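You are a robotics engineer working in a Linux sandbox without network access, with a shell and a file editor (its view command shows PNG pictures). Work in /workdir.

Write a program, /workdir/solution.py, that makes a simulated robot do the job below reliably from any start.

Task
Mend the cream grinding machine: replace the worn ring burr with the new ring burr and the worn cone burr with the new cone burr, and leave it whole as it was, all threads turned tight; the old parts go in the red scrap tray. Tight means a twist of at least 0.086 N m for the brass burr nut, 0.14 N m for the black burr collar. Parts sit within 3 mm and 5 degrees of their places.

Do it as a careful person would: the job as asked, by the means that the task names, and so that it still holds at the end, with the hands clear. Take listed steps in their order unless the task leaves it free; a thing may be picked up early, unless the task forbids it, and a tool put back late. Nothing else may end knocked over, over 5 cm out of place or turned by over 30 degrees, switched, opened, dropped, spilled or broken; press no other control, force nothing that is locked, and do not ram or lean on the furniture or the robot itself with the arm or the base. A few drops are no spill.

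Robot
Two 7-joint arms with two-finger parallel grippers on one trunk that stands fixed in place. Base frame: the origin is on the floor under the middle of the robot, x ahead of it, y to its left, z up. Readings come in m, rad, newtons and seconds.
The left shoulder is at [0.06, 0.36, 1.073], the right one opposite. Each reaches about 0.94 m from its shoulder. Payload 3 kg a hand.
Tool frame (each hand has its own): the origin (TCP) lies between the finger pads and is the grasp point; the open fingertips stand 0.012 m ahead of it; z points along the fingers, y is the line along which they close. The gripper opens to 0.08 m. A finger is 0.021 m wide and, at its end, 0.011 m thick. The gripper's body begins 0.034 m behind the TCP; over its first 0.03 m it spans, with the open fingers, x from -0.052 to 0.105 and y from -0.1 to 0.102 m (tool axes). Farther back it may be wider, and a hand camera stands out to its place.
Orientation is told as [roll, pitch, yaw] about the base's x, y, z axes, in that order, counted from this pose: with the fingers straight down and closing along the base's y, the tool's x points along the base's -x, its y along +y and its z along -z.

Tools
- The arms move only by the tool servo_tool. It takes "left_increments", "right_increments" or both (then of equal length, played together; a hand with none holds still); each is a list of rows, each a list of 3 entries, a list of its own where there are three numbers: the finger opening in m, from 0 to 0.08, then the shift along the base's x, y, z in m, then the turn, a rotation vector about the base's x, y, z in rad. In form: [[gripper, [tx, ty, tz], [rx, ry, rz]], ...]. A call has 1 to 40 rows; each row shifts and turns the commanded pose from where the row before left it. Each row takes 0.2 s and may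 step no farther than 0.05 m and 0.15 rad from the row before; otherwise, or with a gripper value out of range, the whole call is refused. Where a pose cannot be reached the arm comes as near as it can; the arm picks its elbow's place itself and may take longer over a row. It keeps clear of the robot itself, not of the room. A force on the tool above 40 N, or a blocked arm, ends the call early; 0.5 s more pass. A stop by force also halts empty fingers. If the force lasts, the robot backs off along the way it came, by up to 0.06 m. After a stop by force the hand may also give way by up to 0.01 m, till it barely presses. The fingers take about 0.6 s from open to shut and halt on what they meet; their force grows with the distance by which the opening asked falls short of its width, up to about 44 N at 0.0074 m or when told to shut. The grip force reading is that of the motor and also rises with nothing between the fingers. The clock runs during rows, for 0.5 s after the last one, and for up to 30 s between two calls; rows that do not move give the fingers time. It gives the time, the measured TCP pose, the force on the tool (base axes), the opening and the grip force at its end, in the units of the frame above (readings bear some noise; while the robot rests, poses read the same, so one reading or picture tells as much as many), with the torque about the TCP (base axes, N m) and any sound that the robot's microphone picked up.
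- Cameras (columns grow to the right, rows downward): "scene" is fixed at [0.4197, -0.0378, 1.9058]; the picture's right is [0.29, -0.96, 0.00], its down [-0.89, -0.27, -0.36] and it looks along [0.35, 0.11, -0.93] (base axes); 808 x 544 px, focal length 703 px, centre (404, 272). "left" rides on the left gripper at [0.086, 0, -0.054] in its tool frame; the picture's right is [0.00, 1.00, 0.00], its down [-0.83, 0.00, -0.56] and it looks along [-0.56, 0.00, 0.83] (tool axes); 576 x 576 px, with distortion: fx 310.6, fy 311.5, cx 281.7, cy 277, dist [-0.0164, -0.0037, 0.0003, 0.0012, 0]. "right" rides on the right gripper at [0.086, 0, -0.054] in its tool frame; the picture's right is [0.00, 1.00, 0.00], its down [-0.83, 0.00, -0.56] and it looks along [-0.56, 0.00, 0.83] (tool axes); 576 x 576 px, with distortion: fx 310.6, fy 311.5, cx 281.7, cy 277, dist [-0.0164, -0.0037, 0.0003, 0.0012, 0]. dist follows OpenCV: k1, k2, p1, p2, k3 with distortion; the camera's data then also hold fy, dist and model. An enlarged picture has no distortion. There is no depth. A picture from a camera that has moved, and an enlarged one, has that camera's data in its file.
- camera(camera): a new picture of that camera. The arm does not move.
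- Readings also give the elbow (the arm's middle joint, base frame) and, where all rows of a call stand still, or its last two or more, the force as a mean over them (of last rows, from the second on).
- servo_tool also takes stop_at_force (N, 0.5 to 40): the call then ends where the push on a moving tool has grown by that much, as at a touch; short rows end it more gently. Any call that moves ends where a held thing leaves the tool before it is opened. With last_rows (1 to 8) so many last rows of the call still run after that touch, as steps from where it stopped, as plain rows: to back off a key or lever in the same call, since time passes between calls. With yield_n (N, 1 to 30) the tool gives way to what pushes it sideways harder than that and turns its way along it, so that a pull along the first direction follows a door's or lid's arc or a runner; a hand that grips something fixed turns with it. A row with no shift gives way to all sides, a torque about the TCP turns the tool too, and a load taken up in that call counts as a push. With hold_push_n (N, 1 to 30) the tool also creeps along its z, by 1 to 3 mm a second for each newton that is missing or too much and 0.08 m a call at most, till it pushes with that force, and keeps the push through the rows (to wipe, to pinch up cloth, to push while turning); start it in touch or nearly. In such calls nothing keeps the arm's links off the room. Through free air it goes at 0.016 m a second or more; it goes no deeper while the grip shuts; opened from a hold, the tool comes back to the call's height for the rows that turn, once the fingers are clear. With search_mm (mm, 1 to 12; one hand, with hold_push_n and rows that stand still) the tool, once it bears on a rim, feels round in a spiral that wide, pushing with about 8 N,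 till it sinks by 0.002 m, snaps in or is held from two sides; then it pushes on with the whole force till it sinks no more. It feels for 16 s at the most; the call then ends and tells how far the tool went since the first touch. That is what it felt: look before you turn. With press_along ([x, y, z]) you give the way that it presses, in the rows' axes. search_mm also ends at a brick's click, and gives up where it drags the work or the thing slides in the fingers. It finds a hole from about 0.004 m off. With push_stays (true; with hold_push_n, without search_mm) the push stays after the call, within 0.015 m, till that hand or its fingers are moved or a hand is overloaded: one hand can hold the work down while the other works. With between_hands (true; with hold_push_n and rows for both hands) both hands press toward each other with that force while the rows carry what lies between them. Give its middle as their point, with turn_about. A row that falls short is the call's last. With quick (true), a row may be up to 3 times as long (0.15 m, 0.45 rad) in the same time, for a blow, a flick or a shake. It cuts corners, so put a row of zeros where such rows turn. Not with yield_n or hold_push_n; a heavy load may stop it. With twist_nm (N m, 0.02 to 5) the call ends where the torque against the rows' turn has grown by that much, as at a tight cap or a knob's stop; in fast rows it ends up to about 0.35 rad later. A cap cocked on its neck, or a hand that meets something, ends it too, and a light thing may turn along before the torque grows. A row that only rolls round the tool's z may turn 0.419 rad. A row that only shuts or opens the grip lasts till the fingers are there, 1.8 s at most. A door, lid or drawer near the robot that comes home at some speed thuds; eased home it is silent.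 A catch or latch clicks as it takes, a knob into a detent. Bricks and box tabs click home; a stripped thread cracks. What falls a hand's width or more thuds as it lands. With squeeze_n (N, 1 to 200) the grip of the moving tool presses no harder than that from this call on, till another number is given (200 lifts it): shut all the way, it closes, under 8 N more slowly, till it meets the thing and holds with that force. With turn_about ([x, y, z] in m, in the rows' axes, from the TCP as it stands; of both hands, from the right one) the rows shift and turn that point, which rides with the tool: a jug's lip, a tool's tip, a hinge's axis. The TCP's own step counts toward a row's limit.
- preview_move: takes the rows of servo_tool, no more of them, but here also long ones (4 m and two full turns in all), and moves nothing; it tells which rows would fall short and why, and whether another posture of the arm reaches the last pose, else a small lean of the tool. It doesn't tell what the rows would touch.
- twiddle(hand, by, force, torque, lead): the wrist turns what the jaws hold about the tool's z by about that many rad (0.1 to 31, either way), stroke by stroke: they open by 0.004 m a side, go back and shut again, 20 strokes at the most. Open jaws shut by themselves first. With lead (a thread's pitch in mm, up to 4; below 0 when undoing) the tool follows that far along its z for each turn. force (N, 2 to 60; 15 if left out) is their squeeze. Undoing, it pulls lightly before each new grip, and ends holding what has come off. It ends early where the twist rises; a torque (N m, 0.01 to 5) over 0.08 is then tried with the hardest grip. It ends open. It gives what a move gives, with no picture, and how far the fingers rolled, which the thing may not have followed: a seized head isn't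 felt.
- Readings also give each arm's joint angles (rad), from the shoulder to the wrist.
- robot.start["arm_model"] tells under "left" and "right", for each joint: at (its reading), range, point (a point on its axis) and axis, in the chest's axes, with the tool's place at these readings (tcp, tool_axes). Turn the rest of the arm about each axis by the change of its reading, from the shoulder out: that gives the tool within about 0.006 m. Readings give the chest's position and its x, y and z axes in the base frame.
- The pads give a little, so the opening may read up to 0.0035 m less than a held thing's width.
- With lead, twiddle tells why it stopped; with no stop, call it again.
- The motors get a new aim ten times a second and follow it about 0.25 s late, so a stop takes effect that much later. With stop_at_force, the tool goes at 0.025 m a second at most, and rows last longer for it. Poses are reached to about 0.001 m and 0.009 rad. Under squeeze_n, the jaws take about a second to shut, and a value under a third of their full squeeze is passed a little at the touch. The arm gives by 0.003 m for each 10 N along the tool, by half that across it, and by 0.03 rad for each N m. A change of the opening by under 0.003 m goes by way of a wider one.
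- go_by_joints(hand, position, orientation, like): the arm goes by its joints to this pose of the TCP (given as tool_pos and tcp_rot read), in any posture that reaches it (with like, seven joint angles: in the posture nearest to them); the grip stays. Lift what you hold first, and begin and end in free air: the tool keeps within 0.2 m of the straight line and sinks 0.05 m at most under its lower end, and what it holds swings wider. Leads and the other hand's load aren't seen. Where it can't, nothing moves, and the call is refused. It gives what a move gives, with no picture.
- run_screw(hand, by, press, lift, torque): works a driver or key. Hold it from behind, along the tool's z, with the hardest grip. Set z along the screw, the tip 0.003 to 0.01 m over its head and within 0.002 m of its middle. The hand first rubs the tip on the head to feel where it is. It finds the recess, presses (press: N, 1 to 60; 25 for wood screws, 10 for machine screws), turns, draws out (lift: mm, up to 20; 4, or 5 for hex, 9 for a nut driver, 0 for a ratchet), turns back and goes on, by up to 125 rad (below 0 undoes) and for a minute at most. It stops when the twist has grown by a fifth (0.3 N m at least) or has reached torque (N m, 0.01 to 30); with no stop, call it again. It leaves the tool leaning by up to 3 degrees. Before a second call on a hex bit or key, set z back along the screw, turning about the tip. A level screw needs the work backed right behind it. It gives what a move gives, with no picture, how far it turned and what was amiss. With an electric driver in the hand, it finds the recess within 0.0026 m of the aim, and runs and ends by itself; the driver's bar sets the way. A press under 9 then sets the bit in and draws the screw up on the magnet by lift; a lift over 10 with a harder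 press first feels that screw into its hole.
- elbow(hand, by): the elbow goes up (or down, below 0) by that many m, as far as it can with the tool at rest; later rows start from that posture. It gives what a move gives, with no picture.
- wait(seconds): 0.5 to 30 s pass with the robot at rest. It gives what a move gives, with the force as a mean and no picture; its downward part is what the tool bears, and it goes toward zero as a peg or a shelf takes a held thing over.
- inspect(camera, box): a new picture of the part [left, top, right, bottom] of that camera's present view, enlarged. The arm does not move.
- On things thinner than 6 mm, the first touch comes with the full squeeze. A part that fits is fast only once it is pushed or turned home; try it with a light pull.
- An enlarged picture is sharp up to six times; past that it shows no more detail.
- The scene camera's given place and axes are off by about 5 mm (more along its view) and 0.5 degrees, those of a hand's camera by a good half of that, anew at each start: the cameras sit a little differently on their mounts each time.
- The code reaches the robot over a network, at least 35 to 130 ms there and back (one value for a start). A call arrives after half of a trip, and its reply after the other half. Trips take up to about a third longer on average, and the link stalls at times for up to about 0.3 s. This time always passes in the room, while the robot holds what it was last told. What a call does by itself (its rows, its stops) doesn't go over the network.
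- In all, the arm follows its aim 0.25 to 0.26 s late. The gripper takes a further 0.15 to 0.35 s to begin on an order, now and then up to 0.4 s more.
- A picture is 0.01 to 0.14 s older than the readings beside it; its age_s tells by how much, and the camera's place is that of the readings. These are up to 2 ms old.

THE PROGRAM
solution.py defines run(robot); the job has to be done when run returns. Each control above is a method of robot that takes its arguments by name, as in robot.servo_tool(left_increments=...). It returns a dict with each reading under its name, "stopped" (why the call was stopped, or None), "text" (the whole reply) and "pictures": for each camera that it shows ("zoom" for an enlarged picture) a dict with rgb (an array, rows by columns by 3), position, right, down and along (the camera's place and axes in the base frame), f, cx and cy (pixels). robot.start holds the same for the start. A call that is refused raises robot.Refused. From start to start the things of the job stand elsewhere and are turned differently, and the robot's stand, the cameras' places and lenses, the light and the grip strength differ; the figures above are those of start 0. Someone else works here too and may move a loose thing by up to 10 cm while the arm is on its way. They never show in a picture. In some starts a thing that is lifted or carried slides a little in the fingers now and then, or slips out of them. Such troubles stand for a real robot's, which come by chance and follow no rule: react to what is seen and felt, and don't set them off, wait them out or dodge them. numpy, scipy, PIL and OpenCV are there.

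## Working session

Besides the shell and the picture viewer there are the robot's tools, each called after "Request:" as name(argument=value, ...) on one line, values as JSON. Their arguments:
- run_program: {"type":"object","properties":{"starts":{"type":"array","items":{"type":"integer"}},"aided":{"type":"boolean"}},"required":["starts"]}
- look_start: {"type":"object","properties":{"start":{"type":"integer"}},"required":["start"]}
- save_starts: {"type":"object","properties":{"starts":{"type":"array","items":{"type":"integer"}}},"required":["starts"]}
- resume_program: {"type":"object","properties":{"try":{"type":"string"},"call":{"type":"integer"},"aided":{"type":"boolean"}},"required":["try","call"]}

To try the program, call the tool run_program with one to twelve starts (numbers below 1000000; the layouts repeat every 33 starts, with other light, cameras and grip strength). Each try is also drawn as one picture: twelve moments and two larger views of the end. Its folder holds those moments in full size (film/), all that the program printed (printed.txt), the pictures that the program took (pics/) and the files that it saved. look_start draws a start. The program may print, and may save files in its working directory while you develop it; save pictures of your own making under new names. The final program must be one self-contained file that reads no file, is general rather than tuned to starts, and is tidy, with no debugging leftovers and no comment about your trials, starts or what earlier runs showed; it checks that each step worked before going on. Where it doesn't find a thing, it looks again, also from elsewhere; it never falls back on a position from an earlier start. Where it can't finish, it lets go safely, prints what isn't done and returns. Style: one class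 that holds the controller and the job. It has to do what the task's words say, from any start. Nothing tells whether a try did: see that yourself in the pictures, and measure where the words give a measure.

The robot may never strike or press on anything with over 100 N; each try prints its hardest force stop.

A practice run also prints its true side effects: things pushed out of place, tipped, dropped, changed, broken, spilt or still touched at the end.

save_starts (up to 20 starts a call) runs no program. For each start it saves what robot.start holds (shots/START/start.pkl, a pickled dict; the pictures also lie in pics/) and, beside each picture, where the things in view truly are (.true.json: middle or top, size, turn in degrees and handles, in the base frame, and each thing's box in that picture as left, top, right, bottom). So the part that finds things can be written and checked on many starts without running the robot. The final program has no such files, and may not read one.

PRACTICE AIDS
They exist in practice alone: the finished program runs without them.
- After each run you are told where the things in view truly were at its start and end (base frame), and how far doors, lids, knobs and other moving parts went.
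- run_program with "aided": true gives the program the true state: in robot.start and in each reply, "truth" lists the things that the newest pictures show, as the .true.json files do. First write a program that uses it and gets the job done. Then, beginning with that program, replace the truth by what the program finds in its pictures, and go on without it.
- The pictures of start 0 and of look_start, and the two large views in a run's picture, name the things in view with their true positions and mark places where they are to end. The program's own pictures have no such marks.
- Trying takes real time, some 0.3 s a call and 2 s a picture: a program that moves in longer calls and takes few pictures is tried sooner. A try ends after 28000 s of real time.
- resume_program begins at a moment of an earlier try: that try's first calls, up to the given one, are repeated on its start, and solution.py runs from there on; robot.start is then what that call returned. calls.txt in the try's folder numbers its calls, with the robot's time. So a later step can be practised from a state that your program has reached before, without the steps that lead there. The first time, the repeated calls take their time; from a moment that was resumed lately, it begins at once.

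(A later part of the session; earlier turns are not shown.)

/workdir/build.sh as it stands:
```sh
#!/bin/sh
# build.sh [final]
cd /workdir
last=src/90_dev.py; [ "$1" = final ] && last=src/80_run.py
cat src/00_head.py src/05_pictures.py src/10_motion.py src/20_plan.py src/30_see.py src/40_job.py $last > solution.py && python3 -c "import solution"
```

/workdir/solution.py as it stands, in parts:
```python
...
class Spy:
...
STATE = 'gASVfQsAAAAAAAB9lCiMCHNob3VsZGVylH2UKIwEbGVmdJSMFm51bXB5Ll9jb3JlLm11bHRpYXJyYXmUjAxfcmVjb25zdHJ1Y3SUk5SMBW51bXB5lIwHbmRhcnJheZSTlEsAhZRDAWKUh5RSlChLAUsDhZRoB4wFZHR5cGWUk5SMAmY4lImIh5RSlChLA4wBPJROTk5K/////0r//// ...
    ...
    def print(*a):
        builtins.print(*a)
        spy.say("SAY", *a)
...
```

```bash
cd /workdir; n=$(grep -n "LAID" runs/035_start372/log.txt | cut -d: -f1); tail -n +$n runs/035_start372/log.txt | grep -E "BEGIN|SAY|grip>|release|locate|pick r|pick>|set_down>feel|feel_down>feel" | sed -E 's/E\[[^]]*\]//; s/; the commanded.*//; s/\{.*\}//; s/ e\[[^]]*\]//; s/\(0\.[0-9]*, 0\.[0-9]*, 0\.[0-9]*\) foot/foot/' | cut -c1-215 | head -60
```

```text
SAY LAID (array([ 0.6047, -0.2594,  0.781 ]), array([0.9739, 0.2269, 0.0052]))
BEGIN pick right hopper awkward_pose
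  #41 145.3 pick>approach>set_fingers r n1 p[0.7127, -0.2436, 0.9619] r[0.007, 0.306, 0.18] F[-0.13, 0.2, 0.07] T0.0  w0.08 g0.0   cpu6.0
  #42 150.7 pick>approach>go r n14 p[0.6393, -0.2547, 0.8477] r[0.005, 0.6, -1.342] F[-0.1, -0.3, -0.43] T0.01  w0.08 g0.2   cpu2.0
      locate ['hopper'] foot [ 0.6047 -0.2593  0.7807] moved [ 0.   0.2 -0.3] lean 89.7 seen 0.95 [('bean hopper', [0.635, -0.253, 0.781], 0.741, 90)]
  #46 154.7 close_on>feel_down>feel r n4 p[0.6396, -0.2551, 0.83] r[0.004, 0.6, -1.342] F[-0.5, 0.0, -0.2] T-0.02  w0.08 g0.0  
  #47 157.0 close_on>feel_down>feel r n9 p[0.6384, -0.2559, 0.7862] r[0.004, 0.6, -1.342] F[-0.3, 0.0, -0.5] T-0.03  w0.08 g0.1  
  #49 163.6 close_on>grip>set_fingers r n1 p[0.6403, -0.2544, 0.7854] r[0.006, 0.6, -1.331] F[0.1, 0.04, -0.15] T0.02  w0.069 g26.7  
  #50 164.9 _run_code>mend>pick r n4 p[0.6423, -0.2547, 0.8146] r[0.004, 0.6, -1.331] F[0.4, -0.2, -0.9] T0.01  w0.069 g27.4  
      locate ['hopper'] foot [ 0.6076 -0.2599  0.8096] moved [ 0.9 -0.2 -0.4] lean 89.8 seen 0.97 [('bean hopper', [0.638, -0.253, 0.81], 0.771, 90)]
BEGIN set_down right hopper [ 0.7023 -0.2077  0.7866  0.      0.      1.7382]
      locate ['hopper'] foot [ 0.7376 -0.2016  0.8208] moved [-0.1  0.4  0. ] lean 89.4 seen 0.93 [('bean hopper', [0.707, -0.207, 0.821], 0.782, 90)]
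  #56 189.6 put_down>set_down>feel r n18 p[0.7016, -0.2073, 0.7863] r[0.003, 0.003, 1.744] F[0.4, -0.6, 0.0] T0.02  w0.069 g26.8  stopped in row 16 (right hand): the force on the tool changed by as much as was asked
  #57 190.8 set_down>release>set_fingers r n1 p[0.7016, -0.2073, 0.7863] r[0.003, 0.003, 1.744] F[0.0, -0.17, 0.05] T0.02  w0.0797 g0.1  
      locate ['hopper'] foot [ 0.7358 -0.2007  0.7804] moved [ 2.2  1.2 -0.4] lean 89.7 seen 0.96 [('bean hopper', [0.705, -0.206, 0.781], 0.742, 90)]
BEGIN bring hopper machine
      locate ['collar'] foot [ 0.763  -0.0399  0.7514] moved [-0.1  0.2 -0.4] lean 0.0 seen 0.9 [('black burr collar', [0.763, -0.04, 0.885], 0.866, 0)]
BEGIN pick right hopper pick_pose
  #63 198.6 move>fetch>pick>approach>set_fingers r n1 p[0.7627, -0.0398, 0.9432] r[0.007, 0.004, 0.431] F[0.11, 0.1, 0.13] T0.01  w0.0797 g0.0  
  #64 201.3 move>fetch>pick>approach>go r n9 p[0.6837, -0.2115, 0.8452] r[0.002, -0.601, 0.181] F[0.19, 0.09, -0.02] T-0.03  w0.0797 g0.1  
  #65 PIC 10 right zoom move>fetch>pick>approach>look_at>close_up
      locate ['hopper'] foot [ 0.7363 -0.2008  0.7807] moved [ 0.5 -0.1  0.3] lean 90.2 seen 0.98 [('bean hopper', [0.705, -0.206, 0.781], 0.742, 90)]
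  #66 202.9 move>fetch>pick>close_on>feel_down>home_in r n3 p[0.6836, -0.2116, 0.8452] r[0.002, -0.601, 0.181] F[-0.03, 0.57, 0.0] T-0.03  w0.0797 g0.1  
  #67 203.9 move>fetch>pick>close_on>feel_down>home_in>trim r n2 p[0.6834, -0.2099, 0.8461] r[0.002, -0.601, 0.181] F[0.3, 0.2, 0.2] T0.01  w0.0797 g0.1  
  #68 205.2 move>fetch>pick>close_on>feel_down>feel r n4 p[0.6816, -0.2094, 0.8307] r[0.002, -0.601, 0.181] F[-1.1, 0.0, -0.4] T0.01  w0.0797 g0.1  
  #69 206.2 move>fetch>pick>close_on>feel_down>trim r n2 p[0.6829, -0.2099, 0.831] r[0.002, -0.6, 0.173] F[0.5, 0.5, -0.3] T0.0  w0.0797 g0.1  
  #70 208.8 move>fetch>pick>close_on>feel_down>feel r n10 p[0.6834, -0.2116, 0.7854] r[0.002, -0.599, 0.173] F[-1.1, 0.0, 0.3] T0.01  w0.0797 g0.0  
  #71 209.7 move>fetch>pick>close_on>feel_down>trim r n2 p[0.683, -0.2107, 0.7865] r[0.001, -0.601, 0.173] F[-0.7, 0.8, -0.4] T-0.01  w0.0797 g0.0  
  #72 211.4 move>fetch>pick>close_on>grip>set_fingers r n1 p[0.6828, -0.2104, 0.7862] r[-0.005, -0.6, 0.178] F[0.01, -0.35, 0.2] T0.02  w0.0572 g26.2  heard: pop
  #73 212.8 move>fetch>pick r n4 p[0.6827, -0.2101, 0.8151] r[-0.004, -0.6, 0.178] F[-0.5, -0.6, -0.5] T0.0  w0.0572 g26.6  
BEGIN fit right hopper
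BEGIN set_down right hopper [ 0.7026 -0.2109  0.8077  0.      0.9    -0.6936]
      locate ['hopper'] foot [ 0.6999 -0.2107  0.7937] moved [-0.5  0.1  0.1] lean 4.2 seen 1.0 [('bean hopper', [0.699, -0.21, 0.825], 0.791, 4)]
  #78 223.5 move>put_down>set_down>feel r n18 p[0.704, -0.2108, 0.8078] r[0.005, 0.902, -0.692] F[1.0, -0.8, 0.2] T0.01  w0.0572 g26.5  stopped in row 15 (right hand): the force on the tool changed by as much as was
  #79 224.5 move>put_down>set_down>release>set_fingers r n1 p[0.7039, -0.2107, 0.8077] r[0.005, 0.902, -0.692] F[-0.13, -0.22, 0.35] T-0.01  w0.0692 g0.1  
      locate ['hopper'] foot [ 0.7026 -0.2099  0.7519] moved [ 3.4 -1.9  0.1] lean 0.1 seen 1.0 [('bean hopper', [0.703, -0.21, 0.783], 0.752, 0)]
      locate ['hopper'] foot [ 0.7025 -0.2098  0.7519] moved [-0.1  0.1  0.1] lean 0.0 seen 1.0 [('bean hopper', [0.703, -0.21, 0.783], 0.752, 0)]
      locate ['collar'] foot [ 0.7632 -0.0402  0.7515] moved [ 0.2 -0.3 -0.3] lean 0.0 seen 0.9 [('black burr collar', [0.763, -0.04, 0.885], 0.866, 0)]
BEGIN pick right hopper pick_pose
  #85 233.3 move>fetch>pick>approach>set_fingers r n1 p[0.7623, -0.0409, 0.9454] r[0.002, 0.007, 0.431] F[0.1, 0.23, -0.32] T0.02  w0.0801 g0.1  
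  #86 235.9 move>fetch>pick>approach>go r n9 p[0.7028, -0.2129, 0.8546] r[0.007, 0.002, 0.768] F[-0.19, 0.0, 0.0] T0.04  w0.0801 g0.0  
  #87 PIC 14 right zoom move>fetch>pick>approach>look_at>close_up
      locate ['hopper'] foot [ 0.7027 -0.2096  0.7518] moved [ 0.2  0.3 -0.1] lean 0.4 seen 0.95 [('bean hopper', [0.703, -0.21, 0.783], 0.752, 0)]
      locate ['hopper'] foot [ 0.7026 -0.21    0.7519] moved [-0.1 -0.4  0. ] lean 0.0 seen 0.95 [('bean hopper', [0.703, -0.21, 0.783], 0.752, 0)]
  #88 237.7 move>fetch>pick>close_on>feel_down>home_in r n3 p[0.7026, -0.2119, 0.8545] r[0.007, 0.002, 0.766] F[-0.4, -0.09, 0.18] T-0.02  w0.0801 g0.0  
  #89 238.7 move>fetch>pick>close_on>feel_down>home_in>trim r n2 p[0.7022, -0.2101, 0.8555] r[-0.002, -0.002, 0.761] F[0.7, -0.5, 0.1] T0.0  w0.0801 g0.1  
  #90 240.0 move>fetch>pick>close_on>feel_down>feel r n4 p[0.7042, -0.2086, 0.8397] r[-0.002, -0.002, 0.761] F[-0.4, 0.4, 0.2] T-0.02  w0.0801 g0.0  
  #91 241.0 move>fetch>pick>close_on>feel_down>trim r n2 p[0.7021, -0.21, 0.8398] r[-0.002, -0.002, 0.761] F[0.4, -0.7, -0.7] T0.05  w0.0801 g0.1  
  #92 243.3 move>fetch>pick>close_on>feel_down>feel r n9 p[0.7008, -0.2094, 0.7952] r[-0.002, -0.002, 0.761] F[0.1, -0.3, 0.1] T-0.03  w0.0801 g0.0  
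  #93 244.3 move>fetch>pick>close_on>feel_down>trim r n2 p[0.7023, -0.2106, 0.7955] r[0.003, 0.007, 0.761] F[0.8, 0.3, 0.0] T0.01  w0.0801 g0.0  
  #94 246.0 move>fetch>pick>close_on>grip>set_fingers r n1 p[0.7023, -0.2104, 0.7955] r[0.002, 0.007, 0.761] F[-0.06, 0.18, 0.07] T0.0  w0.057 g26.7  
  #95 247.3 move>fetch>pick r n4 p[0.7027, -0.2105, 0.8254] r[0.003, 0.007, 0.761] F[-0.3, 0.0, 0.3] T0.0  w0.057 g27.2  
BEGIN fit right hopper
      locate ['hopper'] foot [ 0.7649 -0.0397  0.9401] moved [ 0.2  0.2 -0. ] lean 0.5 seen 0.83 [('bean hopper', [0.765, -0.04, 0.971], 0.94, 0)]
  #106 264.6 move>fit>release>set_fingers r n1 p[0.763, -0.0395, 0.9353] r[0.004, 0.004, -0.984] F[-0.32, -0.12, -0.22] T0.0  w0.069 g0.0  
      locate ['hopper'] foot [ 0.7633 -0.04    0.8916] moved [ 0.2  0.2 -0.2] lean 0.1 seen 0.95 [('bean hopper', [0.763, -0.04, 0.923], 0.892, 0)]
      locate ['seat', 'shaft', 'cone', 'nut', 'ring', 'collar'] foot [ 0.763  -0.04    0.7518] moved [-0.2  0.2 -0. ] lean 0.0 seen 0.43 [('black burr collar', [0.763, -0.04, 0.885], 0.866, 0)]
SAY not done: the worn ring to the tray, the worn cone to the tray, the new cone to the machine, the new ring to the machine
```

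```bash
cd /workdir && sh build.sh && tail -2 solution.py && grep -c "^STATE = None" solution.py
```

```text
    except Exception:
        print(traceback.format_exc())
1
```

Request:
run_program(starts=[383,385,386,388,389,391,392,393,394,405,438,471])

```text
start 383: the program ran to its end; ended at 905 s after 521 calls; force stops 0; side effects: none; picture: runs/036_start383/film.png
truly, at the start (base frame, m): new cone burr middle [0.831, 0.117, 0.764], turned 149.0 degrees; new ring burr middle [0.733, 0.107, 0.764], turned 89.0 degrees; bean hopper middle [0.713, -0.04, 0.923], turned -90.0 degrees; black burr collar middle [0.713, -0.04, 0.885], turned -90.0 degrees; walnut hopper lid middle [0.713, -0.04, 0.955], turned -90.0 degrees; scrap top [0.808, -0.285, 0.756], turned -90.0 degrees
truly, at the end (base frame, m): bean hopper middle [0.713, -0.04, 0.923], turned -88.0 degrees; black burr collar middle [0.713, -0.04, 0.885], turned 32.0 degrees; walnut hopper lid middle [0.713, -0.04, 0.955], turned -88.0 degrees; worn ring burr middle [0.806, -0.249, 0.768], turned 158.0 degrees; worn cone burr middle [0.806, -0.314, 0.768], turned -27.0 degrees; scrap top [0.808, -0.285, 0.756], turned -90.0 degrees
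the nut holds against a twist of 0.11 N m or more
the collar holds against a twist of 0.17 N m or more
the machine is mended

start 385: the program ran to its end; ended at 852 s after 474 calls; force stops 0; side effects: none; picture: runs/036_start385/film.png
truly, at the start (base frame, m): new cone burr middle [0.848, 0.205, 0.764], turned 116.0 degrees; new ring burr middle [0.693, 0.266, 0.764], turned -13.0 degrees; bean hopper middle [0.713, 0.01, 0.923], turned -90.0 degrees; black burr collar middle [0.713, 0.01, 0.885], turned -90.0 degrees; walnut hopper lid middle [0.713, 0.01, 0.955], turned -90.0 degrees; scrap top [0.808, -0.235, 0.756], turned -90.0 degrees
truly, at the end (base frame, m): bean hopper middle [0.713, 0.01, 0.923], turned -90.0 degrees; black burr collar middle [0.713, 0.01, 0.885], turned 62.0 degrees; walnut hopper lid middle [0.713, 0.01, 0.955], turned -90.0 degrees; worn ring burr middle [0.808, -0.27, 0.768], turned 152.0 degrees; worn cone burr middle [0.807, -0.209, 0.768], turned -40.0 degrees; scrap top [0.808, -0.235, 0.756], turned -90.0 degrees
the nut holds against a twist of 0.11 N m or more
the collar holds against a twist of 0.17 N m or more
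the machine is mended

start 386: the program ran to its end; ended at 805 s after 457 calls; force stops 0; side effects: none; picture: runs/036_start386/film.png
truly, at the start (base frame, m): new cone burr middle [0.79, 0.233, 0.764], turned 124.0 degrees; new ring burr middle [0.791, 0.127, 0.764], turned 58.0 degrees; bean hopper middle [0.763, 0.01, 0.923], turned -90.0 degrees; black burr collar middle [0.763, 0.01, 0.885], turned -90.0 degrees; walnut hopper lid middle [0.763, 0.01, 0.955], turned -90.0 degrees; scrap top [0.858, -0.235, 0.756], turned -90.0 degrees
truly, at the end (base frame, m): bean hopper middle [0.763, 0.009, 0.923], turned -91.0 degrees; black burr collar middle [0.763, 0.009, 0.885], turned -36.0 degrees; walnut hopper lid middle [0.763, 0.009, 0.955], turned -91.0 degrees; worn ring burr middle [0.854, -0.275, 0.768], turned -53.0 degrees; worn cone burr middle [0.839, -0.208, 0.768], turned -119.0 degrees; scrap top [0.858, -0.236, 0.756], turned -90.0 degrees
the nut holds against a twist of 0.11 N m or more
the collar holds against a twist of 0.17 N m or more
the machine is mended

start 388: the program ran to its end; ended at 801 s after 443 calls; force stops 0; side effects: none; picture: runs/036_start388/film.png
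truly, at the start (base frame, m): new cone burr middle [0.608, 0.222, 0.764], turned 82.0 degrees; new ring burr middle [0.807, 0.173, 0.764], turned -14.0 degrees; bean hopper middle [0.713, 0.06, 0.923], turned -90.0 degrees; black burr collar middle [0.713, 0.06, 0.885], turned -90.0 degrees; walnut hopper lid middle [0.713, 0.06, 0.955], turned -90.0 degrees; scrap top [0.808, -0.185, 0.756], turned -90.0 degrees; cream grinding machine middle [0.695, 0.059, 0.826], turned -90.0 degrees
truly, at the end (base frame, m): bean hopper middle [0.713, 0.06, 0.923], turned -90.0 degrees; black burr collar middle [0.714, 0.06, 0.885], turned 114.0 degrees; walnut hopper lid middle [0.713, 0.06, 0.955], turned -90.0 degrees; worn ring burr middle [0.808, -0.15, 0.768], turned -35.0 degrees; worn cone burr middle [0.806, -0.212, 0.768], turned -40.0 degrees; scrap top [0.808, -0.185, 0.756], turned -90.0 degrees
the nut holds against a twist of 0.11 N m or more
the collar holds against a twist of 0.17 N m or more
the machine is mended

start 389: the program ran to its end; ended at 830 s after 480 calls; force stops 0; side effects: none; picture: runs/036_start389/film.png
truly, at the start (base frame, m): new cone burr middle [0.789, 0.239, 0.764], turned 102.0 degrees; new ring burr middle [0.745, 0.127, 0.764], turned -172.0 degrees; bean hopper middle [0.713, 0.01, 0.923], turned -90.0 degrees; black burr collar middle [0.713, 0.01, 0.885], turned -90.0 degrees; walnut hopper lid middle [0.713, 0.01, 0.955], turned -90.0 degrees; scrap top [0.808, -0.235, 0.756], turned -90.0 degrees; cream grinding machine middle [0.695, 0.009, 0.826], turned -90.0 degrees
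truly, at the end (base frame, m): bean hopper middle [0.713, 0.01, 0.923], turned -91.0 degrees; black burr collar middle [0.713, 0.01, 0.885], turned 34.0 degrees; walnut hopper lid middle [0.713, 0.01, 0.955], turned -91.0 degrees; worn ring burr middle [0.809, -0.271, 0.768], turned 152.0 degrees; worn cone burr middle [0.809, -0.208, 0.768], turned -36.0 degrees; scrap top [0.808, -0.235, 0.756], turned -90.0 degrees
the nut holds against a twist of 0.11 N m or more
the collar holds against a twist of 0.17 N m or more
the machine is mended

start 391: the program ran to its end; ended at 1092 s after 584 calls; force stops 0; side effects: none; picture: runs/036_start391/film.png
truly, at the start (base frame, m): new cone burr middle [0.592, 0.12, 0.764], turned 68.0 degrees; new ring burr middle [0.768, 0.124, 0.764], turned 28.0 degrees; bean hopper middle [0.713, 0.01, 0.923], turned -90.0 degrees; black burr collar middle [0.713, 0.01, 0.885], turned -90.0 degrees; walnut hopper lid middle [0.713, 0.01, 0.955], turned -90.0 degrees; scrap top [0.808, -0.235, 0.756], turned -90.0 degrees
truly, at the end (base frame, m): bean hopper middle [0.713, 0.009, 0.923], turned -91.0 degrees; black burr collar middle [0.713, 0.01, 0.885], turned 118.0 degrees; walnut hopper lid middle [0.713, 0.009, 0.955], turned -91.0 degrees; worn ring burr middle [0.809, -0.27, 0.768], turned 155.0 degrees; worn cone burr middle [0.812, -0.22, 0.769], turned 110.0 degrees; scrap top [0.808, -0.235, 0.756], turned -90.0 degrees
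the collar slipped out of the right hand
the worn cone slipped out of the right hand
the nut holds against a twist of 0.11 N m or more
the collar holds against a twist of 0.17 N m or more
the hopper slipped out of the right hand
the machine is mended

start 392: the program ran to its end; ended at 806 s after 471 calls; force stops 0; side effects: none; picture: runs/036_start392/film.png
truly, at the start (base frame, m): new cone burr middle [0.603, 0.137, 0.764], turned -36.0 degrees; new ring burr middle [0.734, 0.244, 0.764], turned -101.0 degrees; bean hopper middle [0.713, 0.01, 0.923], turned -90.0 degrees; black burr collar middle [0.713, 0.01, 0.885], turned -90.0 degrees; walnut hopper lid middle [0.713, 0.01, 0.955], turned -90.0 degrees; scrap top [0.808, -0.235, 0.756], turned -90.0 degrees; cream grinding machine middle [0.695, 0.01, 0.826], turned -90.0 degrees
truly, at the end (base frame, m): bean hopper middle [0.713, 0.01, 0.923], turned -91.0 degrees; black burr collar middle [0.713, 0.01, 0.885], turned 117.0 degrees; walnut hopper lid middle [0.713, 0.01, 0.955], turned -91.0 degrees; worn ring burr middle [0.81, -0.2, 0.768], turned -35.0 degrees; worn cone burr middle [0.805, -0.262, 0.768], turned 151.0 degrees; scrap top [0.808, -0.235, 0.756], turned -90.0 degrees
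the nut holds against a twist of 0.11 N m or more
the collar holds against a twist of 0.17 N m or more
the machine is mended

start 393: the program ran to its end; ended at 890 s after 521 calls; force stops 0; side effects: none; picture: runs/036_start393/film.png
truly, at the start (base frame, m): new cone burr middle [0.799, 0.225, 0.764], turned -134.0 degrees; new ring burr middle [0.84, 0.106, 0.764], turned 6.0 degrees; bean hopper middle [0.763, -0.04, 0.923], turned -90.0 degrees; black burr collar middle [0.763, -0.04, 0.885], turned -90.0 degrees; walnut hopper lid middle [0.763, -0.04, 0.955], turned -90.0 degrees; scrap top [0.858, -0.285, 0.756], turned -90.0 degrees
truly, at the end (base frame, m): bean hopper middle [0.763, -0.041, 0.923], turned -90.0 degrees; black burr collar middle [0.763, -0.04, 0.885], turned 113.0 degrees; walnut hopper lid middle [0.763, -0.041, 0.955], turned -90.0 degrees; worn ring burr middle [0.856, -0.321, 0.768], turned -25.0 degrees; worn cone burr middle [0.839, -0.257, 0.768], turned -118.0 degrees; scrap top [0.858, -0.285, 0.756], turned -90.0 degrees
the nut holds against a twist of 0.11 N m or more
the collar holds against a twist of 0.17 N m or more
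the machine is mended

start 394: the program ran to its end; ended at 782 s after 478 calls; force stops 0; side effects: none; picture: runs/036_start394/film.png
truly, at the start (base frame, m): new cone burr middle [0.656, 0.252, 0.764], turned 38.0 degrees; new ring burr middle [0.733, 0.304, 0.764], turned -127.0 degrees; bean hopper middle [0.713, 0.06, 0.923], turned -90.0 degrees; black burr collar middle [0.713, 0.06, 0.885], turned -90.0 degrees; walnut hopper lid middle [0.713, 0.06, 0.955], turned -90.0 degrees; scrap top [0.808, -0.185, 0.756], turned -90.0 degrees; red scrap tray middle [0.808, -0.185, 0.765], turned -90.0 degrees
truly, at the end (base frame, m): bean hopper middle [0.713, 0.06, 0.923], turned -91.0 degrees; black burr collar middle [0.713, 0.06, 0.885], turned 113.0 degrees; walnut hopper lid middle [0.713, 0.06, 0.955], turned -91.0 degrees; worn ring burr middle [0.81, -0.149, 0.768], turned -41.0 degrees; worn cone burr middle [0.809, -0.211, 0.768], turned -39.0 degrees; scrap top [0.808, -0.185, 0.756], turned -90.0 degrees
the nut holds against a twist of 0.11 N m or more
the collar holds against a twist of 0.17 N m or more
the machine is mended

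start 405: the program ran to its end; ended at 777 s after 448 calls; force stops 0; side effects: none; picture: runs/036_start405/film.png
truly, at the start (base frame, m): new cone burr middle [0.672, 0.129, 0.764], turned 152.0 degrees; new ring burr middle [0.737, 0.156, 0.764], turned 111.0 degrees; bean hopper middle [0.763, -0.04, 0.923], turned -90.0 degrees; black burr collar middle [0.763, -0.04, 0.885], turned -90.0 degrees; walnut hopper lid middle [0.763, -0.04, 0.955], turned -90.0 degrees; scrap top [0.858, -0.285, 0.756], turned -90.0 degrees; cream grinding machine middle [0.745, -0.041, 0.826], turned -90.0 degrees
truly, at the end (base frame, m): bean hopper middle [0.763, -0.041, 0.923], turned -93.0 degrees; black burr collar middle [0.763, -0.04, 0.885], turned 113.0 degrees; walnut hopper lid middle [0.763, -0.041, 0.955], turned -93.0 degrees; worn ring burr middle [0.857, -0.326, 0.768], turned -39.0 degrees; worn cone burr middle [0.839, -0.257, 0.768], turned -121.0 degrees; scrap top [0.858, -0.285, 0.756], turned -90.0 degrees
the nut holds against a twist of 0.11 N m or more
the collar holds against a twist of 0.17 N m or more
the machine is mended

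start 438: the program ran to its end; ended at 927 s after 552 calls; force stops 0; side effects: none; picture: runs/036_start438/film.png
truly, at the start (base frame, m): new cone burr middle [0.672, 0.129, 0.764], turned 152.0 degrees; new ring burr middle [0.737, 0.156, 0.764], turned 111.0 degrees; bean hopper middle [0.763, -0.04, 0.923], turned -90.0 degrees; black burr collar middle [0.763, -0.04, 0.885], turned -90.0 degrees; walnut hopper lid middle [0.763, -0.04, 0.955], turned -90.0 degrees; scrap top [0.858, -0.285, 0.756], turned -90.0 degrees
truly, at the end (base frame, m): bean hopper middle [0.764, -0.04, 0.923], turned -91.0 degrees; black burr collar middle [0.763, -0.04, 0.885], turned 113.0 degrees; walnut hopper lid middle [0.764, -0.04, 0.955], turned -91.0 degrees; worn ring burr middle [0.855, -0.319, 0.768], turned -25.0 degrees; worn cone burr middle [0.836, -0.259, 0.768], turned -119.0 degrees; scrap top [0.858, -0.285, 0.756], turned -90.0 degrees
the nut slipped out of the right hand
the nut holds against a twist of 0.11 N m or more
the new ring slipped out of the right hand
the collar holds against a twist of 0.17 N m or more
the machine is mended

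start 471: the program ran to its end; ended at 873 s after 510 calls; force stops 0; side effects: none; picture: runs/036_start471/film.png
truly, at the start (base frame, m): new cone burr middle [0.672, 0.129, 0.764], turned 152.0 degrees; new ring burr middle [0.737, 0.156, 0.764], turned 111.0 degrees; bean hopper middle [0.763, -0.04, 0.923], turned -90.0 degrees; black burr collar middle [0.763, -0.04, 0.885], turned -90.0 degrees; walnut hopper lid middle [0.763, -0.04, 0.955], turned -90.0 degrees; scrap top [0.858, -0.285, 0.756], turned -90.0 degrees
truly, at the end (base frame, m): bean hopper middle [0.763, -0.041, 0.923], turned -91.0 degrees; black burr collar middle [0.763, -0.04, 0.885], turned 82.0 degrees; walnut hopper lid middle [0.763, -0.041, 0.955], turned -91.0 degrees; worn ring burr middle [0.858, -0.324, 0.768], turned -39.0 degrees; worn cone burr middle [0.842, -0.257, 0.768], turned -121.0 degrees; scrap top [0.858, -0.285, 0.756], turned -90.0 degrees
the nut holds against a twist of 0.11 N m or more
the collar holds against a twist of 0.17 N m or more
the machine is mended
```

```bash
cd /workdir; sh build.sh final && cp solution.py old/final_036.py; awk 'length>100{print FILENAME": "FNR": "length}' solution.py; wc -l solution.py; echo leant $(cat runs/03[0126]_*/log.txt | grep -c leant) blocked $(cat runs/03[0126]_*/log.txt | grep -c "arm was blocked") ; cat runs/03[0126]_*/log.txt | grep -o "heard: [a-z, ]*" | sort | uniq -c; cat runs/03[0126]_*/log.txt | grep -E "stopped in row" | awk '{print $3}' | sed 's/move>//' | sort | uniq -c | sort -rn; grep -l "something is in the way" runs/03[0126]_*/printed.txt
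```

```text
solution.py: 882: 101
1830 solution.py
leant 0 blocked 0
      1 heard: pop
      1 heard: snap
      2 heard: thud 
    433 fetch>lift_off>unscrew>comes_free>feel
    376 fit>screw_down>tighten>roll
    287 put_down>set_down>feel
    275 fit>feel
     99 fit>screw_down>roll
     95 fit>screw_down>comes_free>feel
     32 fit>feel_round
      6 fetch>lift_off>feel
      4 put_down>set_down>go
      3 fetch>drag>feel_down>feel
      2 fetch>pick
      1 fit>go
      1 fetch>pick>close_on>feel_down>feel
      1 fetch>drag
```

```bash
cd /workdir && awk 'length > 100 {print FILENAME": "FNR": "$0}' solution.py src/*.py; cat build.sh; wc -l solution.py; sed -n 872,890p solution.py
```

```text
solution.py: 882:         poses[:, :3] += np.sum(axes * np.c_[offsets.real, middles, offsets.imag - 0.006][:, None], 2)
src/20_plan.py: 203:         poses[:, :3] += np.sum(axes * np.c_[offsets.real, middles, offsets.imag - 0.006][:, None], 2)
src/90_dev.py: 9:         self.r, self.start, self.Refused, self.job, self.n, self.pics = robot, robot.start, robot.Refused, None, 0, 0
src/90_dev.py: 24:             frames = [f for f in traceback.extract_stack()[:-1] if f.name not in ("run", "<module>", "servo", "travel", "<genexpr>", "<listcomp>", "wrapped")]
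src/90_dev.py: 32:                     meta = {a: (b.tolist() if hasattr(b, "tolist") else b) for a, b in p.items() if a != "rgb"}
src/90_dev.py: 33:                     rec = dict(k=self.pics, call=self.n, tag=where, hand=h, kind=cam, meta=meta, truth=r.get("truth"),
src/90_dev.py: 34:                                pose=job.measured(h).tolist() if h != "scene" else None, width=job.now.get(str(h) + "_width"),
src/90_dev.py: 35:                                build=list(job.fitted), held=dict(job.held), mount=np.array(job.mount_error[h]).tolist(),
src/90_dev.py: 36:                                machine=None if job.machine is None else job.machine.tolist(), tint=job.board_tint[h].tolist() if h in job.board_tint else None)
src/90_dev.py: 37:                     state = {a: b for a, b in job.__dict__.items() if a not in ("robot", "now", "lens") and not callable(b)}
src/90_dev.py: 38:                     state["lens"] = {c: dict(v, rgb=v["rgb"].shape, edges={}) for c, v in job.lens.items()}
src/90_dev.py: 50:                 extra = [l for l in r["text"].split("\n") if not l.startswith(("time", "left_", "right_", "chest", "left joints", "right joints", "stops so far"))]
src/90_dev.py: 52:                 self.say(f"  #{self.n} {r['time']} {where} {h[0]} n{len(rows)} p{r[h + '_tool_pos']} e{err} r{r[h + '_tcp_rot']} F{r.get(h + '_mean force') or r[h + '_ft_force']} T{r[h + '_torque'][2]} E{np.round(r[h + '_elbow'], 2).tolist()} w{r[h + '_width']} g{r[h + '_grasp_force']} {opts or ''} {' | '.join(e[:260] for e in extra)}{cpu}")
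src/90_dev.py: 55:                 self.say(f"  #{self.n} {r['time']} {method} {k} p{r[h + '_tool_pos']} aim{job.aim[h][:3]} E{job.now[h + '_elbow']} -> {r[h + '_elbow']}", [l for l in r["text"].split("\n") if not l.startswith(("time", "left_", "right_", "chest", "left joints", "right joints", "stops so far"))])
src/90_dev.py: 83:         if sys._getframe(1).f_code.co_name != "<listcomp>" and not (sys._getframe(1).f_code.co_name == "locate_any_way_up" and spread[1] == 0.003):
src/90_dev.py: 84:             true = [(t["name"], t["centre"], t["foot_top_z"][0], t["tilt"]) for t in getattr(spy, "truth", []) if "foot_top_z" in t and pieces[-1][0] in t["name"] and "lid" not in t["name"] and np.hypot(*(t["centre"][:2] - found[0][:2])) < 0.05]
src/90_dev.py: 85:             spy.say("      locate", [p[0] for p in pieces], spread, "foot", found[0], "moved", np.round((found[0] - foot) * 1000, 1), "lean", round(np.degrees(lean_of(found[1])), 1), "seen", round(found[2], 2), true or "")
src/90_dev.py: 103:                 spy.say("    ->", name, [x for x in a if isinstance(x, str)], out, *([job.machine, job.machine_yaw, job.board, job.board_yaw, job.tray, job.tray_yaw, job.loose, job.mount_error] if name == "survey" else [round(job.machine_yaw, 3)] if name == "place_machine" else []))
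src/90_dev.py: 106:     for name in "bring fit pick drag lift_off search set_down look_at spot_part spot_tray has_colour is_mistaken find_on_machine survey calibrate place_machine".split():
#!/bin/sh
# build.sh [final]
cd /workdir
last=src/90_dev.py; [ "$1" = final ] && last=src/80_run.py
cat src/00_head.py src/05_pictures.py src/10_motion.py src/20_plan.py src/30_see.py src/40_job.py $last > solution.py && python3 -c "import solution"
1830 solution.py
            yaws[(low <= yaws) & (yaws <= high)]))
        poses = np.c_[(foot + np.outer(shape["grip"] - 0.006 + shifts, axis), *turns)]
        near = self.reach(hand, poses) > -0.015
        if not near.any():
            return None
        poses, shifts, offsets = poses[near], shifts[near], offsets[near]
        axes = tool_axes(poses)
        corners = (surface(name, foot, axis) - poses[:, None, :3]) @ axes
        offsets -= 1j * np.maximum(-corners[..., 2].min(1) - PALM - 0.002, 0)
        middles = (corners[..., 1].max(1) + corners[..., 1].min(1)) / 2
        poses[:, :3] += np.sum(axes * np.c_[offsets.real, middles, offsets.imag - 0.006][:, None], 2)
        tips, body = self.hand_points(poses, gape(name))
        lift = np.maximum(np.max(self.ground(tips) + 0.002 - tips[..., 2], 1),
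                          self.machine[2] + 0.005 - body[..., 2].min(1)).clip(0)
        poses[:, 2] += lift
        spine = foot + np.outer(np.arange(0.001, shape["height"] - 0.0015, 0.001), axis)
        spine = np.abs((spine - poses[:, None, :3]) @ axes)
        covered = 0.001 * np.sum((spine[..., 0] < 0.0095) & (spine[..., 2] < 0.011), 1)
        held_axis = axis @ axes
```

```bash
cd /workdir && python3 - <<'E'
p='src/20_plan.py'
s=open(p).read()
a="        poses[:, :3] += np.sum(axes * np.c_[offsets.real, middles, offsets.imag - 0.006][:, None], 2)\n"
b="        steps = np.c_[offsets.real, middles, offsets.imag - 0.006]\n        poses[:, :3] += np.sum(axes * steps[:, None], 2)\n"
assert s.count(a)==1
i=s.index(a)
j=s.rfind("    def ",0,i); k=s.index("\n    def ",i)
print('steps' in s[j:k])
s=s.replace(a,b)
open(p,'w').write(s)
E
sh build.sh final; awk 'length > 100 {print FILENAME": "FNR": "$0}' solution.py; grep -n -i -E "spy|truth|debug|open\(|pickle|trial|start [0-9]|TODO|print\(" solution.py; python3 -m pyflakes solution.py 2>&1 | head; sed -n 1,330p solution.py
```

```text
False
1399:            print("the machine is hard to make out")
1514:        print(f"the {name} holds against a twist of {least} N m or more")
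1650:            print(f"something is in the way of the {name}")
1741:            print(f"neither hand can get at the {name} where it seems to be")
1752:                print(f"the {name} slipped out of the {hand} hand")
1820:            print("stopped:", trouble)
1826:        print("the machine is mended" if checked and not missing else
python3.13: No module named pyflakes
"""Change the ring burr and the cone burr of the grinding machine.

A tool pose is [x, y, z, roll, pitch, yaw] in the base frame, with the yaw not wrapped.
Every part is round, so its place is the middle of its foot and the direction of its axis.
Things are found by laying their known outlines on the edges of a picture.
"""
import itertools

import cv2
import numpy as np
from scipy.spatial.transform import Rotation

HANDS = ("left", "right")
UP = np.array([0.0, 0.0, 1.0])
TOOL_DOWN = np.diag([-1.0, 1.0, -1.0])
ROW_TIME = 0.2

# The robot, in m and rad.
ARM_LENGTH, WRIST_BACK, WRIST_SIDE = 0.7194, 0.207, 0.088
YAW_RANGE = {"left": (-3.45, 1.9), "right": (-1.9, 3.45)}  # from the line shoulder - hand
LOW_PITCH_RANGE = (-0.45, 0.9)  # how far the hand can lean close to a table
FINGER_TIP, PALM, WALL_OPENING = 0.012, 0.034, 0.0215
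HAND_BODY = np.array([point for xs, half_y, count, zs in (
    ((-0.025, 0.0, 0.025), 0.102, 11, (-0.034,)),  # the gripper's body
    ((-0.039, 0.039), 0.102, 11, (-0.051,)),
    ((-0.047, 0.047), 0.102, 11, (-0.067,)),
    ((-0.052, 0.052), 0.102, 11, (-0.083, -0.103)),
    ((-0.052,), 0.021, 3, (-0.048, -0.064)),  # its plug
    ((0.088, 0.102), 0.021, 3, (-0.052,)),  # the camera
    ((0.06, 0.078, 0.116), 0.021, 3, (-0.071, -0.09)),
    ((-0.056, 0.0, 0.056), 0.09, 5, (-0.125, -0.155)),  # the wrist
) for point in itertools.product(xs, np.linspace(-half_y, half_y, count), zs)])
UPRIGHT = [(0.0, 0.0)]  # choices of the tool's roll and pitch
SLIGHT = UPRIGHT + [(0.0, -0.15), (0.0, 0.15), (-0.15, 0.0), (0.15, 0.0)]
PITCHED = [(0.0, pitch / 10) for pitch in range(-5, 6)]
LEANING = [(roll / 10, pitch / 10) for roll in range(-2, 3) for pitch in range(-6, 7)]

# Parts, in m and N m. grip: height of the TCP over the foot; width: between the pads;
# seat: height of the foot over the machine's foot; clear: the same where it is just free of
# the machine; pitch and turns: its thread; twists: that to tighten it with, and that to check
# it with; bore: radius of its opening at the top; mouth: that of the opening in its foot.
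SHAPES = {
    "hopper": dict(radius=0.029, height=0.070, grip=0.043, width=0.058, seat=0.140, clear=0.157),
    "collar": dict(radius=0.030, height=0.038, grip=0.024, width=0.060, seat=0.114, clear=0.157,
                   bore=0.0245, pitch=0.002, turns=2, twists=(0.22, 0.17)),
    "ring": dict(radius=0.023, height=0.024, grip=0.0235, width=0.046, seat=0.112, clear=0.157,
                 bore=0.016, mouth=0.0175),
    "nut": dict(radius=0.0105, height=0.016, grip=0.0148, width=0.020, seat=0.139, clear=0.150,
                mouth=0.0038, pitch=0.001, turns=6, twists=(0.16, 0.11)),
    "cone": dict(radius=0.016, height=0.024, grip=0.026, width=0.020, seat=0.115, clear=0.150),
}
OLD_BUILD = ("worn cone", "nut", "worn ring", "collar", "hopper")
NEW_BUILD = ("new cone", "nut", "new ring", "collar", "hopper")
BARE_MACHINE = [("seat", 0.112), ("shaft", 0.112)]

# Half sections in mm: radius, height, and how the circle at that corner shows in a picture.
HIDDEN, SHARP, ROUNDED = range(3)
PROFILES = {
    "hopper": ((0, 0, 0), (24.2, 0.5, 1), (24.2, 12, 0), (29, 22, 2), (29, 62.4, 1), (29, 68.5, 1),
               (27.5, 70, 1), (0, 70, 0)),
    "collar": ((27, 0, 0), (29.8, 0, 1), (29.8, 37, 1), (28.9, 38, 1), (25.5, 38, 1), (24.5, 37, 1),
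               (24.5, 26, 0), (19, 26, 1), (19, 22, 1), (27, 22, 0)),
    "ring": ((17, 0, 0), (23, 0.5, 1), (23, 23.5, 1), (16, 24, 0), (12, 10, 0)),
    "nut": ((0, 12, 0), (3, 12, 0), (3, 0.8, 1), (3.8, 0, 1), (9.5, 0, 1), (10.4, 0.8, 1),
            (10.5, 11.7, 2), (8.95, 15, 1), (0, 16, 0)),
    "cone": ((4.4, 0, 0), (15.5, 0, 1), (15.8, 4.2, 2), (9, 12, 0), (8, 24, 0), (4.4, 24, 1)),
    "seat": ((0, 0, 0), (27, 0, 1), (27, 9, 1), (26, 10, 1), (24.4, 10, 1), (23.3, 9, 1),
             (23.3, 1, 0), (0, 1, 0)),
    "shaft": ((0, 0, 0), (11.9, 2.8, 1), (4, 3, 1), (4, 25, 1), (3, 25, 1), (3, 35, 1), (2, 36, 1),
              (0, 36, 0)),
}
# Brightness, redness and blueness against those of the board: the mean and its spread.
TINTS = {
    "new": ((-0.15, -0.10, 0.20), (0.45, 0.05, 0.07)),
    "worn": ((-1.35, 0.23, -0.01), (0.45, 0.15, 0.1)),
    "nut": ((-0.65, 0.13, -0.56), (0.45, 0.08, 0.16)),
    "collar": ((-1.35, -0.04, 0.08), (0.4, 0.09, 0.14)),
    "hopper": ((-1.0, 0.10, 0.07), (0.35, 0.12, 0.1)),
}
# Boxes of the machine round its shaft (the spout is at -x): x from and to, y from and to, height.
MACHINE_BOXES = ((-0.054, 0.051, -0.056, 0.051, 0.112), (-0.089, 0.053, -0.053, 0.053, 0.013),
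                 (-0.082, -0.05, -0.012, 0.012, 0.104))
# Boxes to keep out of, round the board: middle, half sizes and height.
SURROUNDINGS = (((0.7, 0, 0), (0.5, 2.0), 0.06), ((0.712, 0, 0), (0.5, 2.0), 0.26),
                ((0, -1.06, 0), (2.0, 0.5), 2.0))
BOARD_HALF, BOARD_THICKNESS = (0.155, 0.34), 0.012
TRAY_HALF, TRAY_HEIGHT, TRAY_FLOOR = (0.05, 0.07), 0.026, 0.004


def rotation(pose):
    return Rotation.from_euler("xyz", np.asarray(pose)[..., 3:])


def tool_axes(pose):
    """Matrices whose columns are the tool's x, y and z in the base frame."""
    return rotation(pose).as_matrix() @ TOOL_DOWN


def raised(pose, height):
    pose = np.array(pose, float)
    pose[..., 2] += height
    return pose


def turned(angle):
    """The matrix of a turn about the vertical."""
    cos, sin = np.cos(angle), np.sin(angle)
    return np.array([[cos, -sin, 0.0], [sin, cos, 0.0], [0.0, 0.0, 1.0]])


def standing(axis):
    """The least turn that takes the vertical to this axis, as a matrix."""
    normal = np.cross(UP, axis)
    size = np.linalg.norm(normal)
    normal = normal / size if size > 1e-9 else np.array([1.0, 0.0, 0.0])
    return Rotation.from_rotvec(normal * np.arctan2(size, axis[2])).as_matrix()


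def lean_of(axis):
    return np.arctan2(np.hypot(*axis[:2]), axis[2])


def askew(axis):
    """The pitch by which an axis, given in the tool frame, leans when the tool points down."""
    return np.arctan2(-axis[..., 0], -axis[..., 2])


def lattice(halves, step):
    """Points a step apart that fill a box round the origin."""
    lines = [step * np.arange(-int(half / step), int(half / step) + 1) for half in halves]
    return np.stack(np.meshgrid(*lines, indexing="ij"), -1).reshape(-1, len(lines))


def within(points, middle, yaw, halves):
    """Which of the points lie over a level rectangle."""
    return np.all(np.abs((points - middle) @ turned(yaw))[..., :2] < halves, -1)


def beyond(first, second):
    """Signed distance from a corner, given those from its two faces."""
    return np.sqrt(np.maximum(first, 0) ** 2 + np.maximum(second, 0) ** 2) \
        + np.minimum(np.maximum(first, second), 0)


def clearance(points, obstacles):
    """Signed distance from each point to the nearest obstacle."""
    x, y, z = np.moveaxis(points, -1, 0).copy()
    nearest = np.full(np.shape(z), np.inf)
    for middle, halves, yaw, rounding, top in obstacles:
        ahead, aside, cos, sin = x - middle[0], y - middle[1], np.cos(yaw), np.sin(yaw)
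        flat = beyond(np.abs(cos * ahead + sin * aside) - halves[0],
                      np.abs(cos * aside - sin * ahead) - halves[1])
        nearest = np.minimum(nearest, beyond(flat - rounding, z - top))
    return nearest


def kind_of(name):
    return name.split()[-1]


def shape_of(name):
    return SHAPES[kind_of(name)]


def size_of(name):
    """The radius of the ball round a part."""
    return np.hypot(shape_of(name)["radius"], shape_of(name)["height"] / 2)


def middle_of(name, foot, axis):
    return foot + axis * shape_of(name)["height"] / 2


def gape(name):
    """The opening with which the fingers go round a part."""
    return shape_of(name)["width"] + 0.02


def headroom(name):
    """How high to carry a part over things, as it may slide down in the fingers."""
    return 0.012 + 0.28 * shape_of(name)["height"]


def stack_of(names):
    """Parts at their seats, as pieces for an outline."""
    return [(kind_of(name), shape_of(name)["seat"]) for name in names]


def quarter_turns(name, lean):
    """How a part let go with this lean settles: upright (0), on its side (1) or its head (2)."""
    tipping = np.arctan2(shape_of(name)["radius"], shape_of(name)["height"] / 2)
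    return np.digitize(lean, (0.75 * tipping, np.pi - tipping))


def resting(name, spot, axis):
    """The foot and axis with which a part comes to rest when it is let go over a spot like this."""
    shape, turns = shape_of(name), quarter_turns(name, lean_of(axis))
    if turns != 1:
        return (raised(spot, shape["height"]), -UP) if turns else (spot, UP)
    axis = axis * (1, 1, 0) / np.hypot(*axis[:2])
    return raised(spot, shape["radius"]) - axis * shape["height"] / 2, axis


def surface(name, foot, axis):
    """Points round the corners of a part."""
    angles = np.linspace(0, 2 * np.pi, 16, endpoint=False)
    points = [np.c_[r * np.cos(angles), r * np.sin(angles), z + 0 * angles]
              for r, z, _ in PROFILES[kind_of(name)]]
    return foot + np.vstack(points) / 1000 @ standing(axis).T


# ---------------------------------------------------------------------- outlines in pictures

def prepared(picture, shift=(0, 0, 0), turn=(0, 0, 0)):
    """A picture without distortion, its camera put right by a shift and a turn in its own axes."""
    rgb, f = picture["rgb"], picture["f"]
    centre = np.array([picture["cx"], picture["cy"]])
    if "dist" in picture:
        lens = [np.array([[f, 0, centre[0]], [0, fy, centre[1]], [0, 0, 1]])
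                for fy in (picture["fy"], f)]
        rgb = cv2.undistort(rgb, lens[0], np.array(picture["dist"]), None, lens[1])
    axes = np.array([picture["right"], picture["down"], picture["along"]])
    return dict(rgb=rgb, f=f, centre=centre, edges={}, eye=picture["position"] + shift @ axes,
                axes=Rotation.from_rotvec(turn).as_matrix() @ axes)


def project(view, points):
    """Pixels, as complex numbers, at which the points appear."""
    seen = (points - view["eye"]) @ view["axes"].T
    scale = view["f"] / np.maximum(seen[..., 2], 1e-3)
    return complex(*view["centre"]) + (seen[..., 0] + 1j * seen[..., 1]) * scale


def on_level(view, pixels, height):
    """The points at this height that appear at the pixels."""
    flat = (np.asarray(pixels) - complex(*view["centre"])) / view["f"]
    rays = np.stack([flat.real, flat.imag, np.ones(flat.shape)], -1) @ view["axes"]
    return view["eye"] + rays * ((height - view["eye"][2]) / np.minimum(rays[..., 2:], -1e-3))


def in_picture(view, pixels, margin=2):
    rows, columns = view["rgb"].shape[:2]
    return (pixels.real > margin) & (pixels.real < columns - margin) \
        & (pixels.imag > margin) & (pixels.imag < rows - margin)


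def sample(image, pixels):
    pixels = np.atleast_2d(pixels) - (0.5 + 0.5j)
    return cv2.remap(image, pixels.real.astype(np.float32), pixels.imag.astype(np.float32),
                     cv2.INTER_LINEAR)


def edge_field(view, blur):
    """For each pixel the square of the colour gradient as a complex number: raw, and levelled."""
    if blur not in view["edges"]:
        lab = cv2.cvtColor(view["rgb"].astype(np.float32) / 255, cv2.COLOR_RGB2Lab)
        lab = cv2.GaussianBlur(lab * np.float32([1, 1.4, 1.4]), (0, 0), blur)
        across, down = (cv2.Sobel(lab, -1, k, 1 - k) * (blur / 8) for k in (1, 0))
        raw = np.dstack([(across ** 2 - down ** 2).sum(2), (2 * across * down).sum(2)])
        size = np.hypot(raw[..., 0], raw[..., 1])
        around = cv2.blur(np.sqrt(size), (int(8 * blur) + 1,) * 2) ** 2
        view["edges"][blur] = raw, raw / (size + around + 0.3)[..., None]
    return view["edges"][blur]


def edge_strength(field, pixels, normals):
    """How strongly the picture changes along the normals (unit complex numbers) at the pixels."""
    found = sample(field, pixels)
    return found[..., 0] * (normals ** 2).real + found[..., 1] * (normals ** 2).imag


def is_hidden(points, eye, pieces):
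    """Which of the points a stack of round pieces hides from the eye, all in the stack's frame."""
    solid = np.zeros((1100, 200), np.uint8)  # a half section, four pixels to the mm
    for kind, lift in pieces:
        corners = np.array(PROFILES[kind])[:, :2] + (0, 1000 * lift + 10)
        cv2.fillPoly(solid, [np.round(corners * 4).astype(np.int32)], 1)
    solid = cv2.erode(solid, np.ones((3, 3), np.uint8))
    towards = (eye - points) / np.linalg.norm(eye - points, axis=1, keepdims=True)
    way = points[:, None] + towards[:, None] * np.arange(0.001, 0.09, 0.001)[:, None]
    rows = np.clip(np.round(way[..., 2] * 4000 + 40).astype(int), 0, 1099)
    columns = np.minimum(np.round(np.hypot(way[..., 0], way[..., 1]) * 4000).astype(int), 199)
    return solid[rows, columns].any(1)


def outline(pieces, eye, hiding=()):
    """The visible edges of a stack of round pieces, each given as (kind, height of its foot).

    Gives pairs of points a short way apart along the edges, in the frame of the stack."""
    distance, bearing = np.hypot(*eye[:2]), np.arctan2(eye[1], eye[0])
    step = max(r for kind, _ in pieces for r, _, _ in PROFILES[kind]) / 13000
    marks = []
    for kind, lift in pieces:
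        corners = np.array(PROFILES[kind]) * (0.001, 0.001, 1) + (0, lift, 0)
        for k, (r, z, look) in enumerate(corners):
            if look == HIDDEN:
                continue
            angles = np.linspace(0, 2 * np.pi, max(int(2 * np.pi * r / step), 24), endpoint=False)
            before = corners[k] - corners[k - 1]
            after = corners[(k + 1) % len(corners)] - corners[k]
            if look == ROUNDED:
                outside = distance * np.cos(angles - bearing) - r
                facing = [side[1] * outside - side[0] * (eye[2] - z) for side in (before, after)]
                angles = angles[facing[0] * facing[1] < 0]
            marks += [[(r, angle, z), (r, angle + 0.01, z)] for angle in angles]
            flare, rise, change = after
            if look + change != HIDDEN and rise > 0.002:
                limb = (r - flare / rise * (z - eye[2])) / distance
                shares = np.arange(step / 2, rise, step) / rise if abs(limb) < 1 else []
                marks += [[(r + s * flare, bearing + side * np.arccos(limb), z + s * rise)
                           for s in (share, share + 0.01)] for share in shares for side in (-1, 1)]
    r, angle, z = np.moveaxis(np.array(marks), -1, 0)
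    marks = np.stack([r * np.cos(angle), r * np.sin(angle), z], -1)
    return marks[~is_hidden(marks[:, 0], eye, (*pieces, *hiding))]


def placed_outline(view, pieces, foot, axis, hiding=()):
    turn = standing(axis)
    return foot + outline(pieces, (view["eye"] - foot) @ turn, hiding) @ turn.T


def in_pixels(view, marks):
    """Pixels and unit normals of an outline."""
    pixels = project(view, marks)
    along = pixels[:, 1] - pixels[:, 0]
    return pixels[:, 0], 1j * along / np.maximum(np.abs(along), 1e-9)


def match(view, marks, shifts, blur):
    """How well the outline, moved by each of the shifts, lies on edges of the picture."""
```

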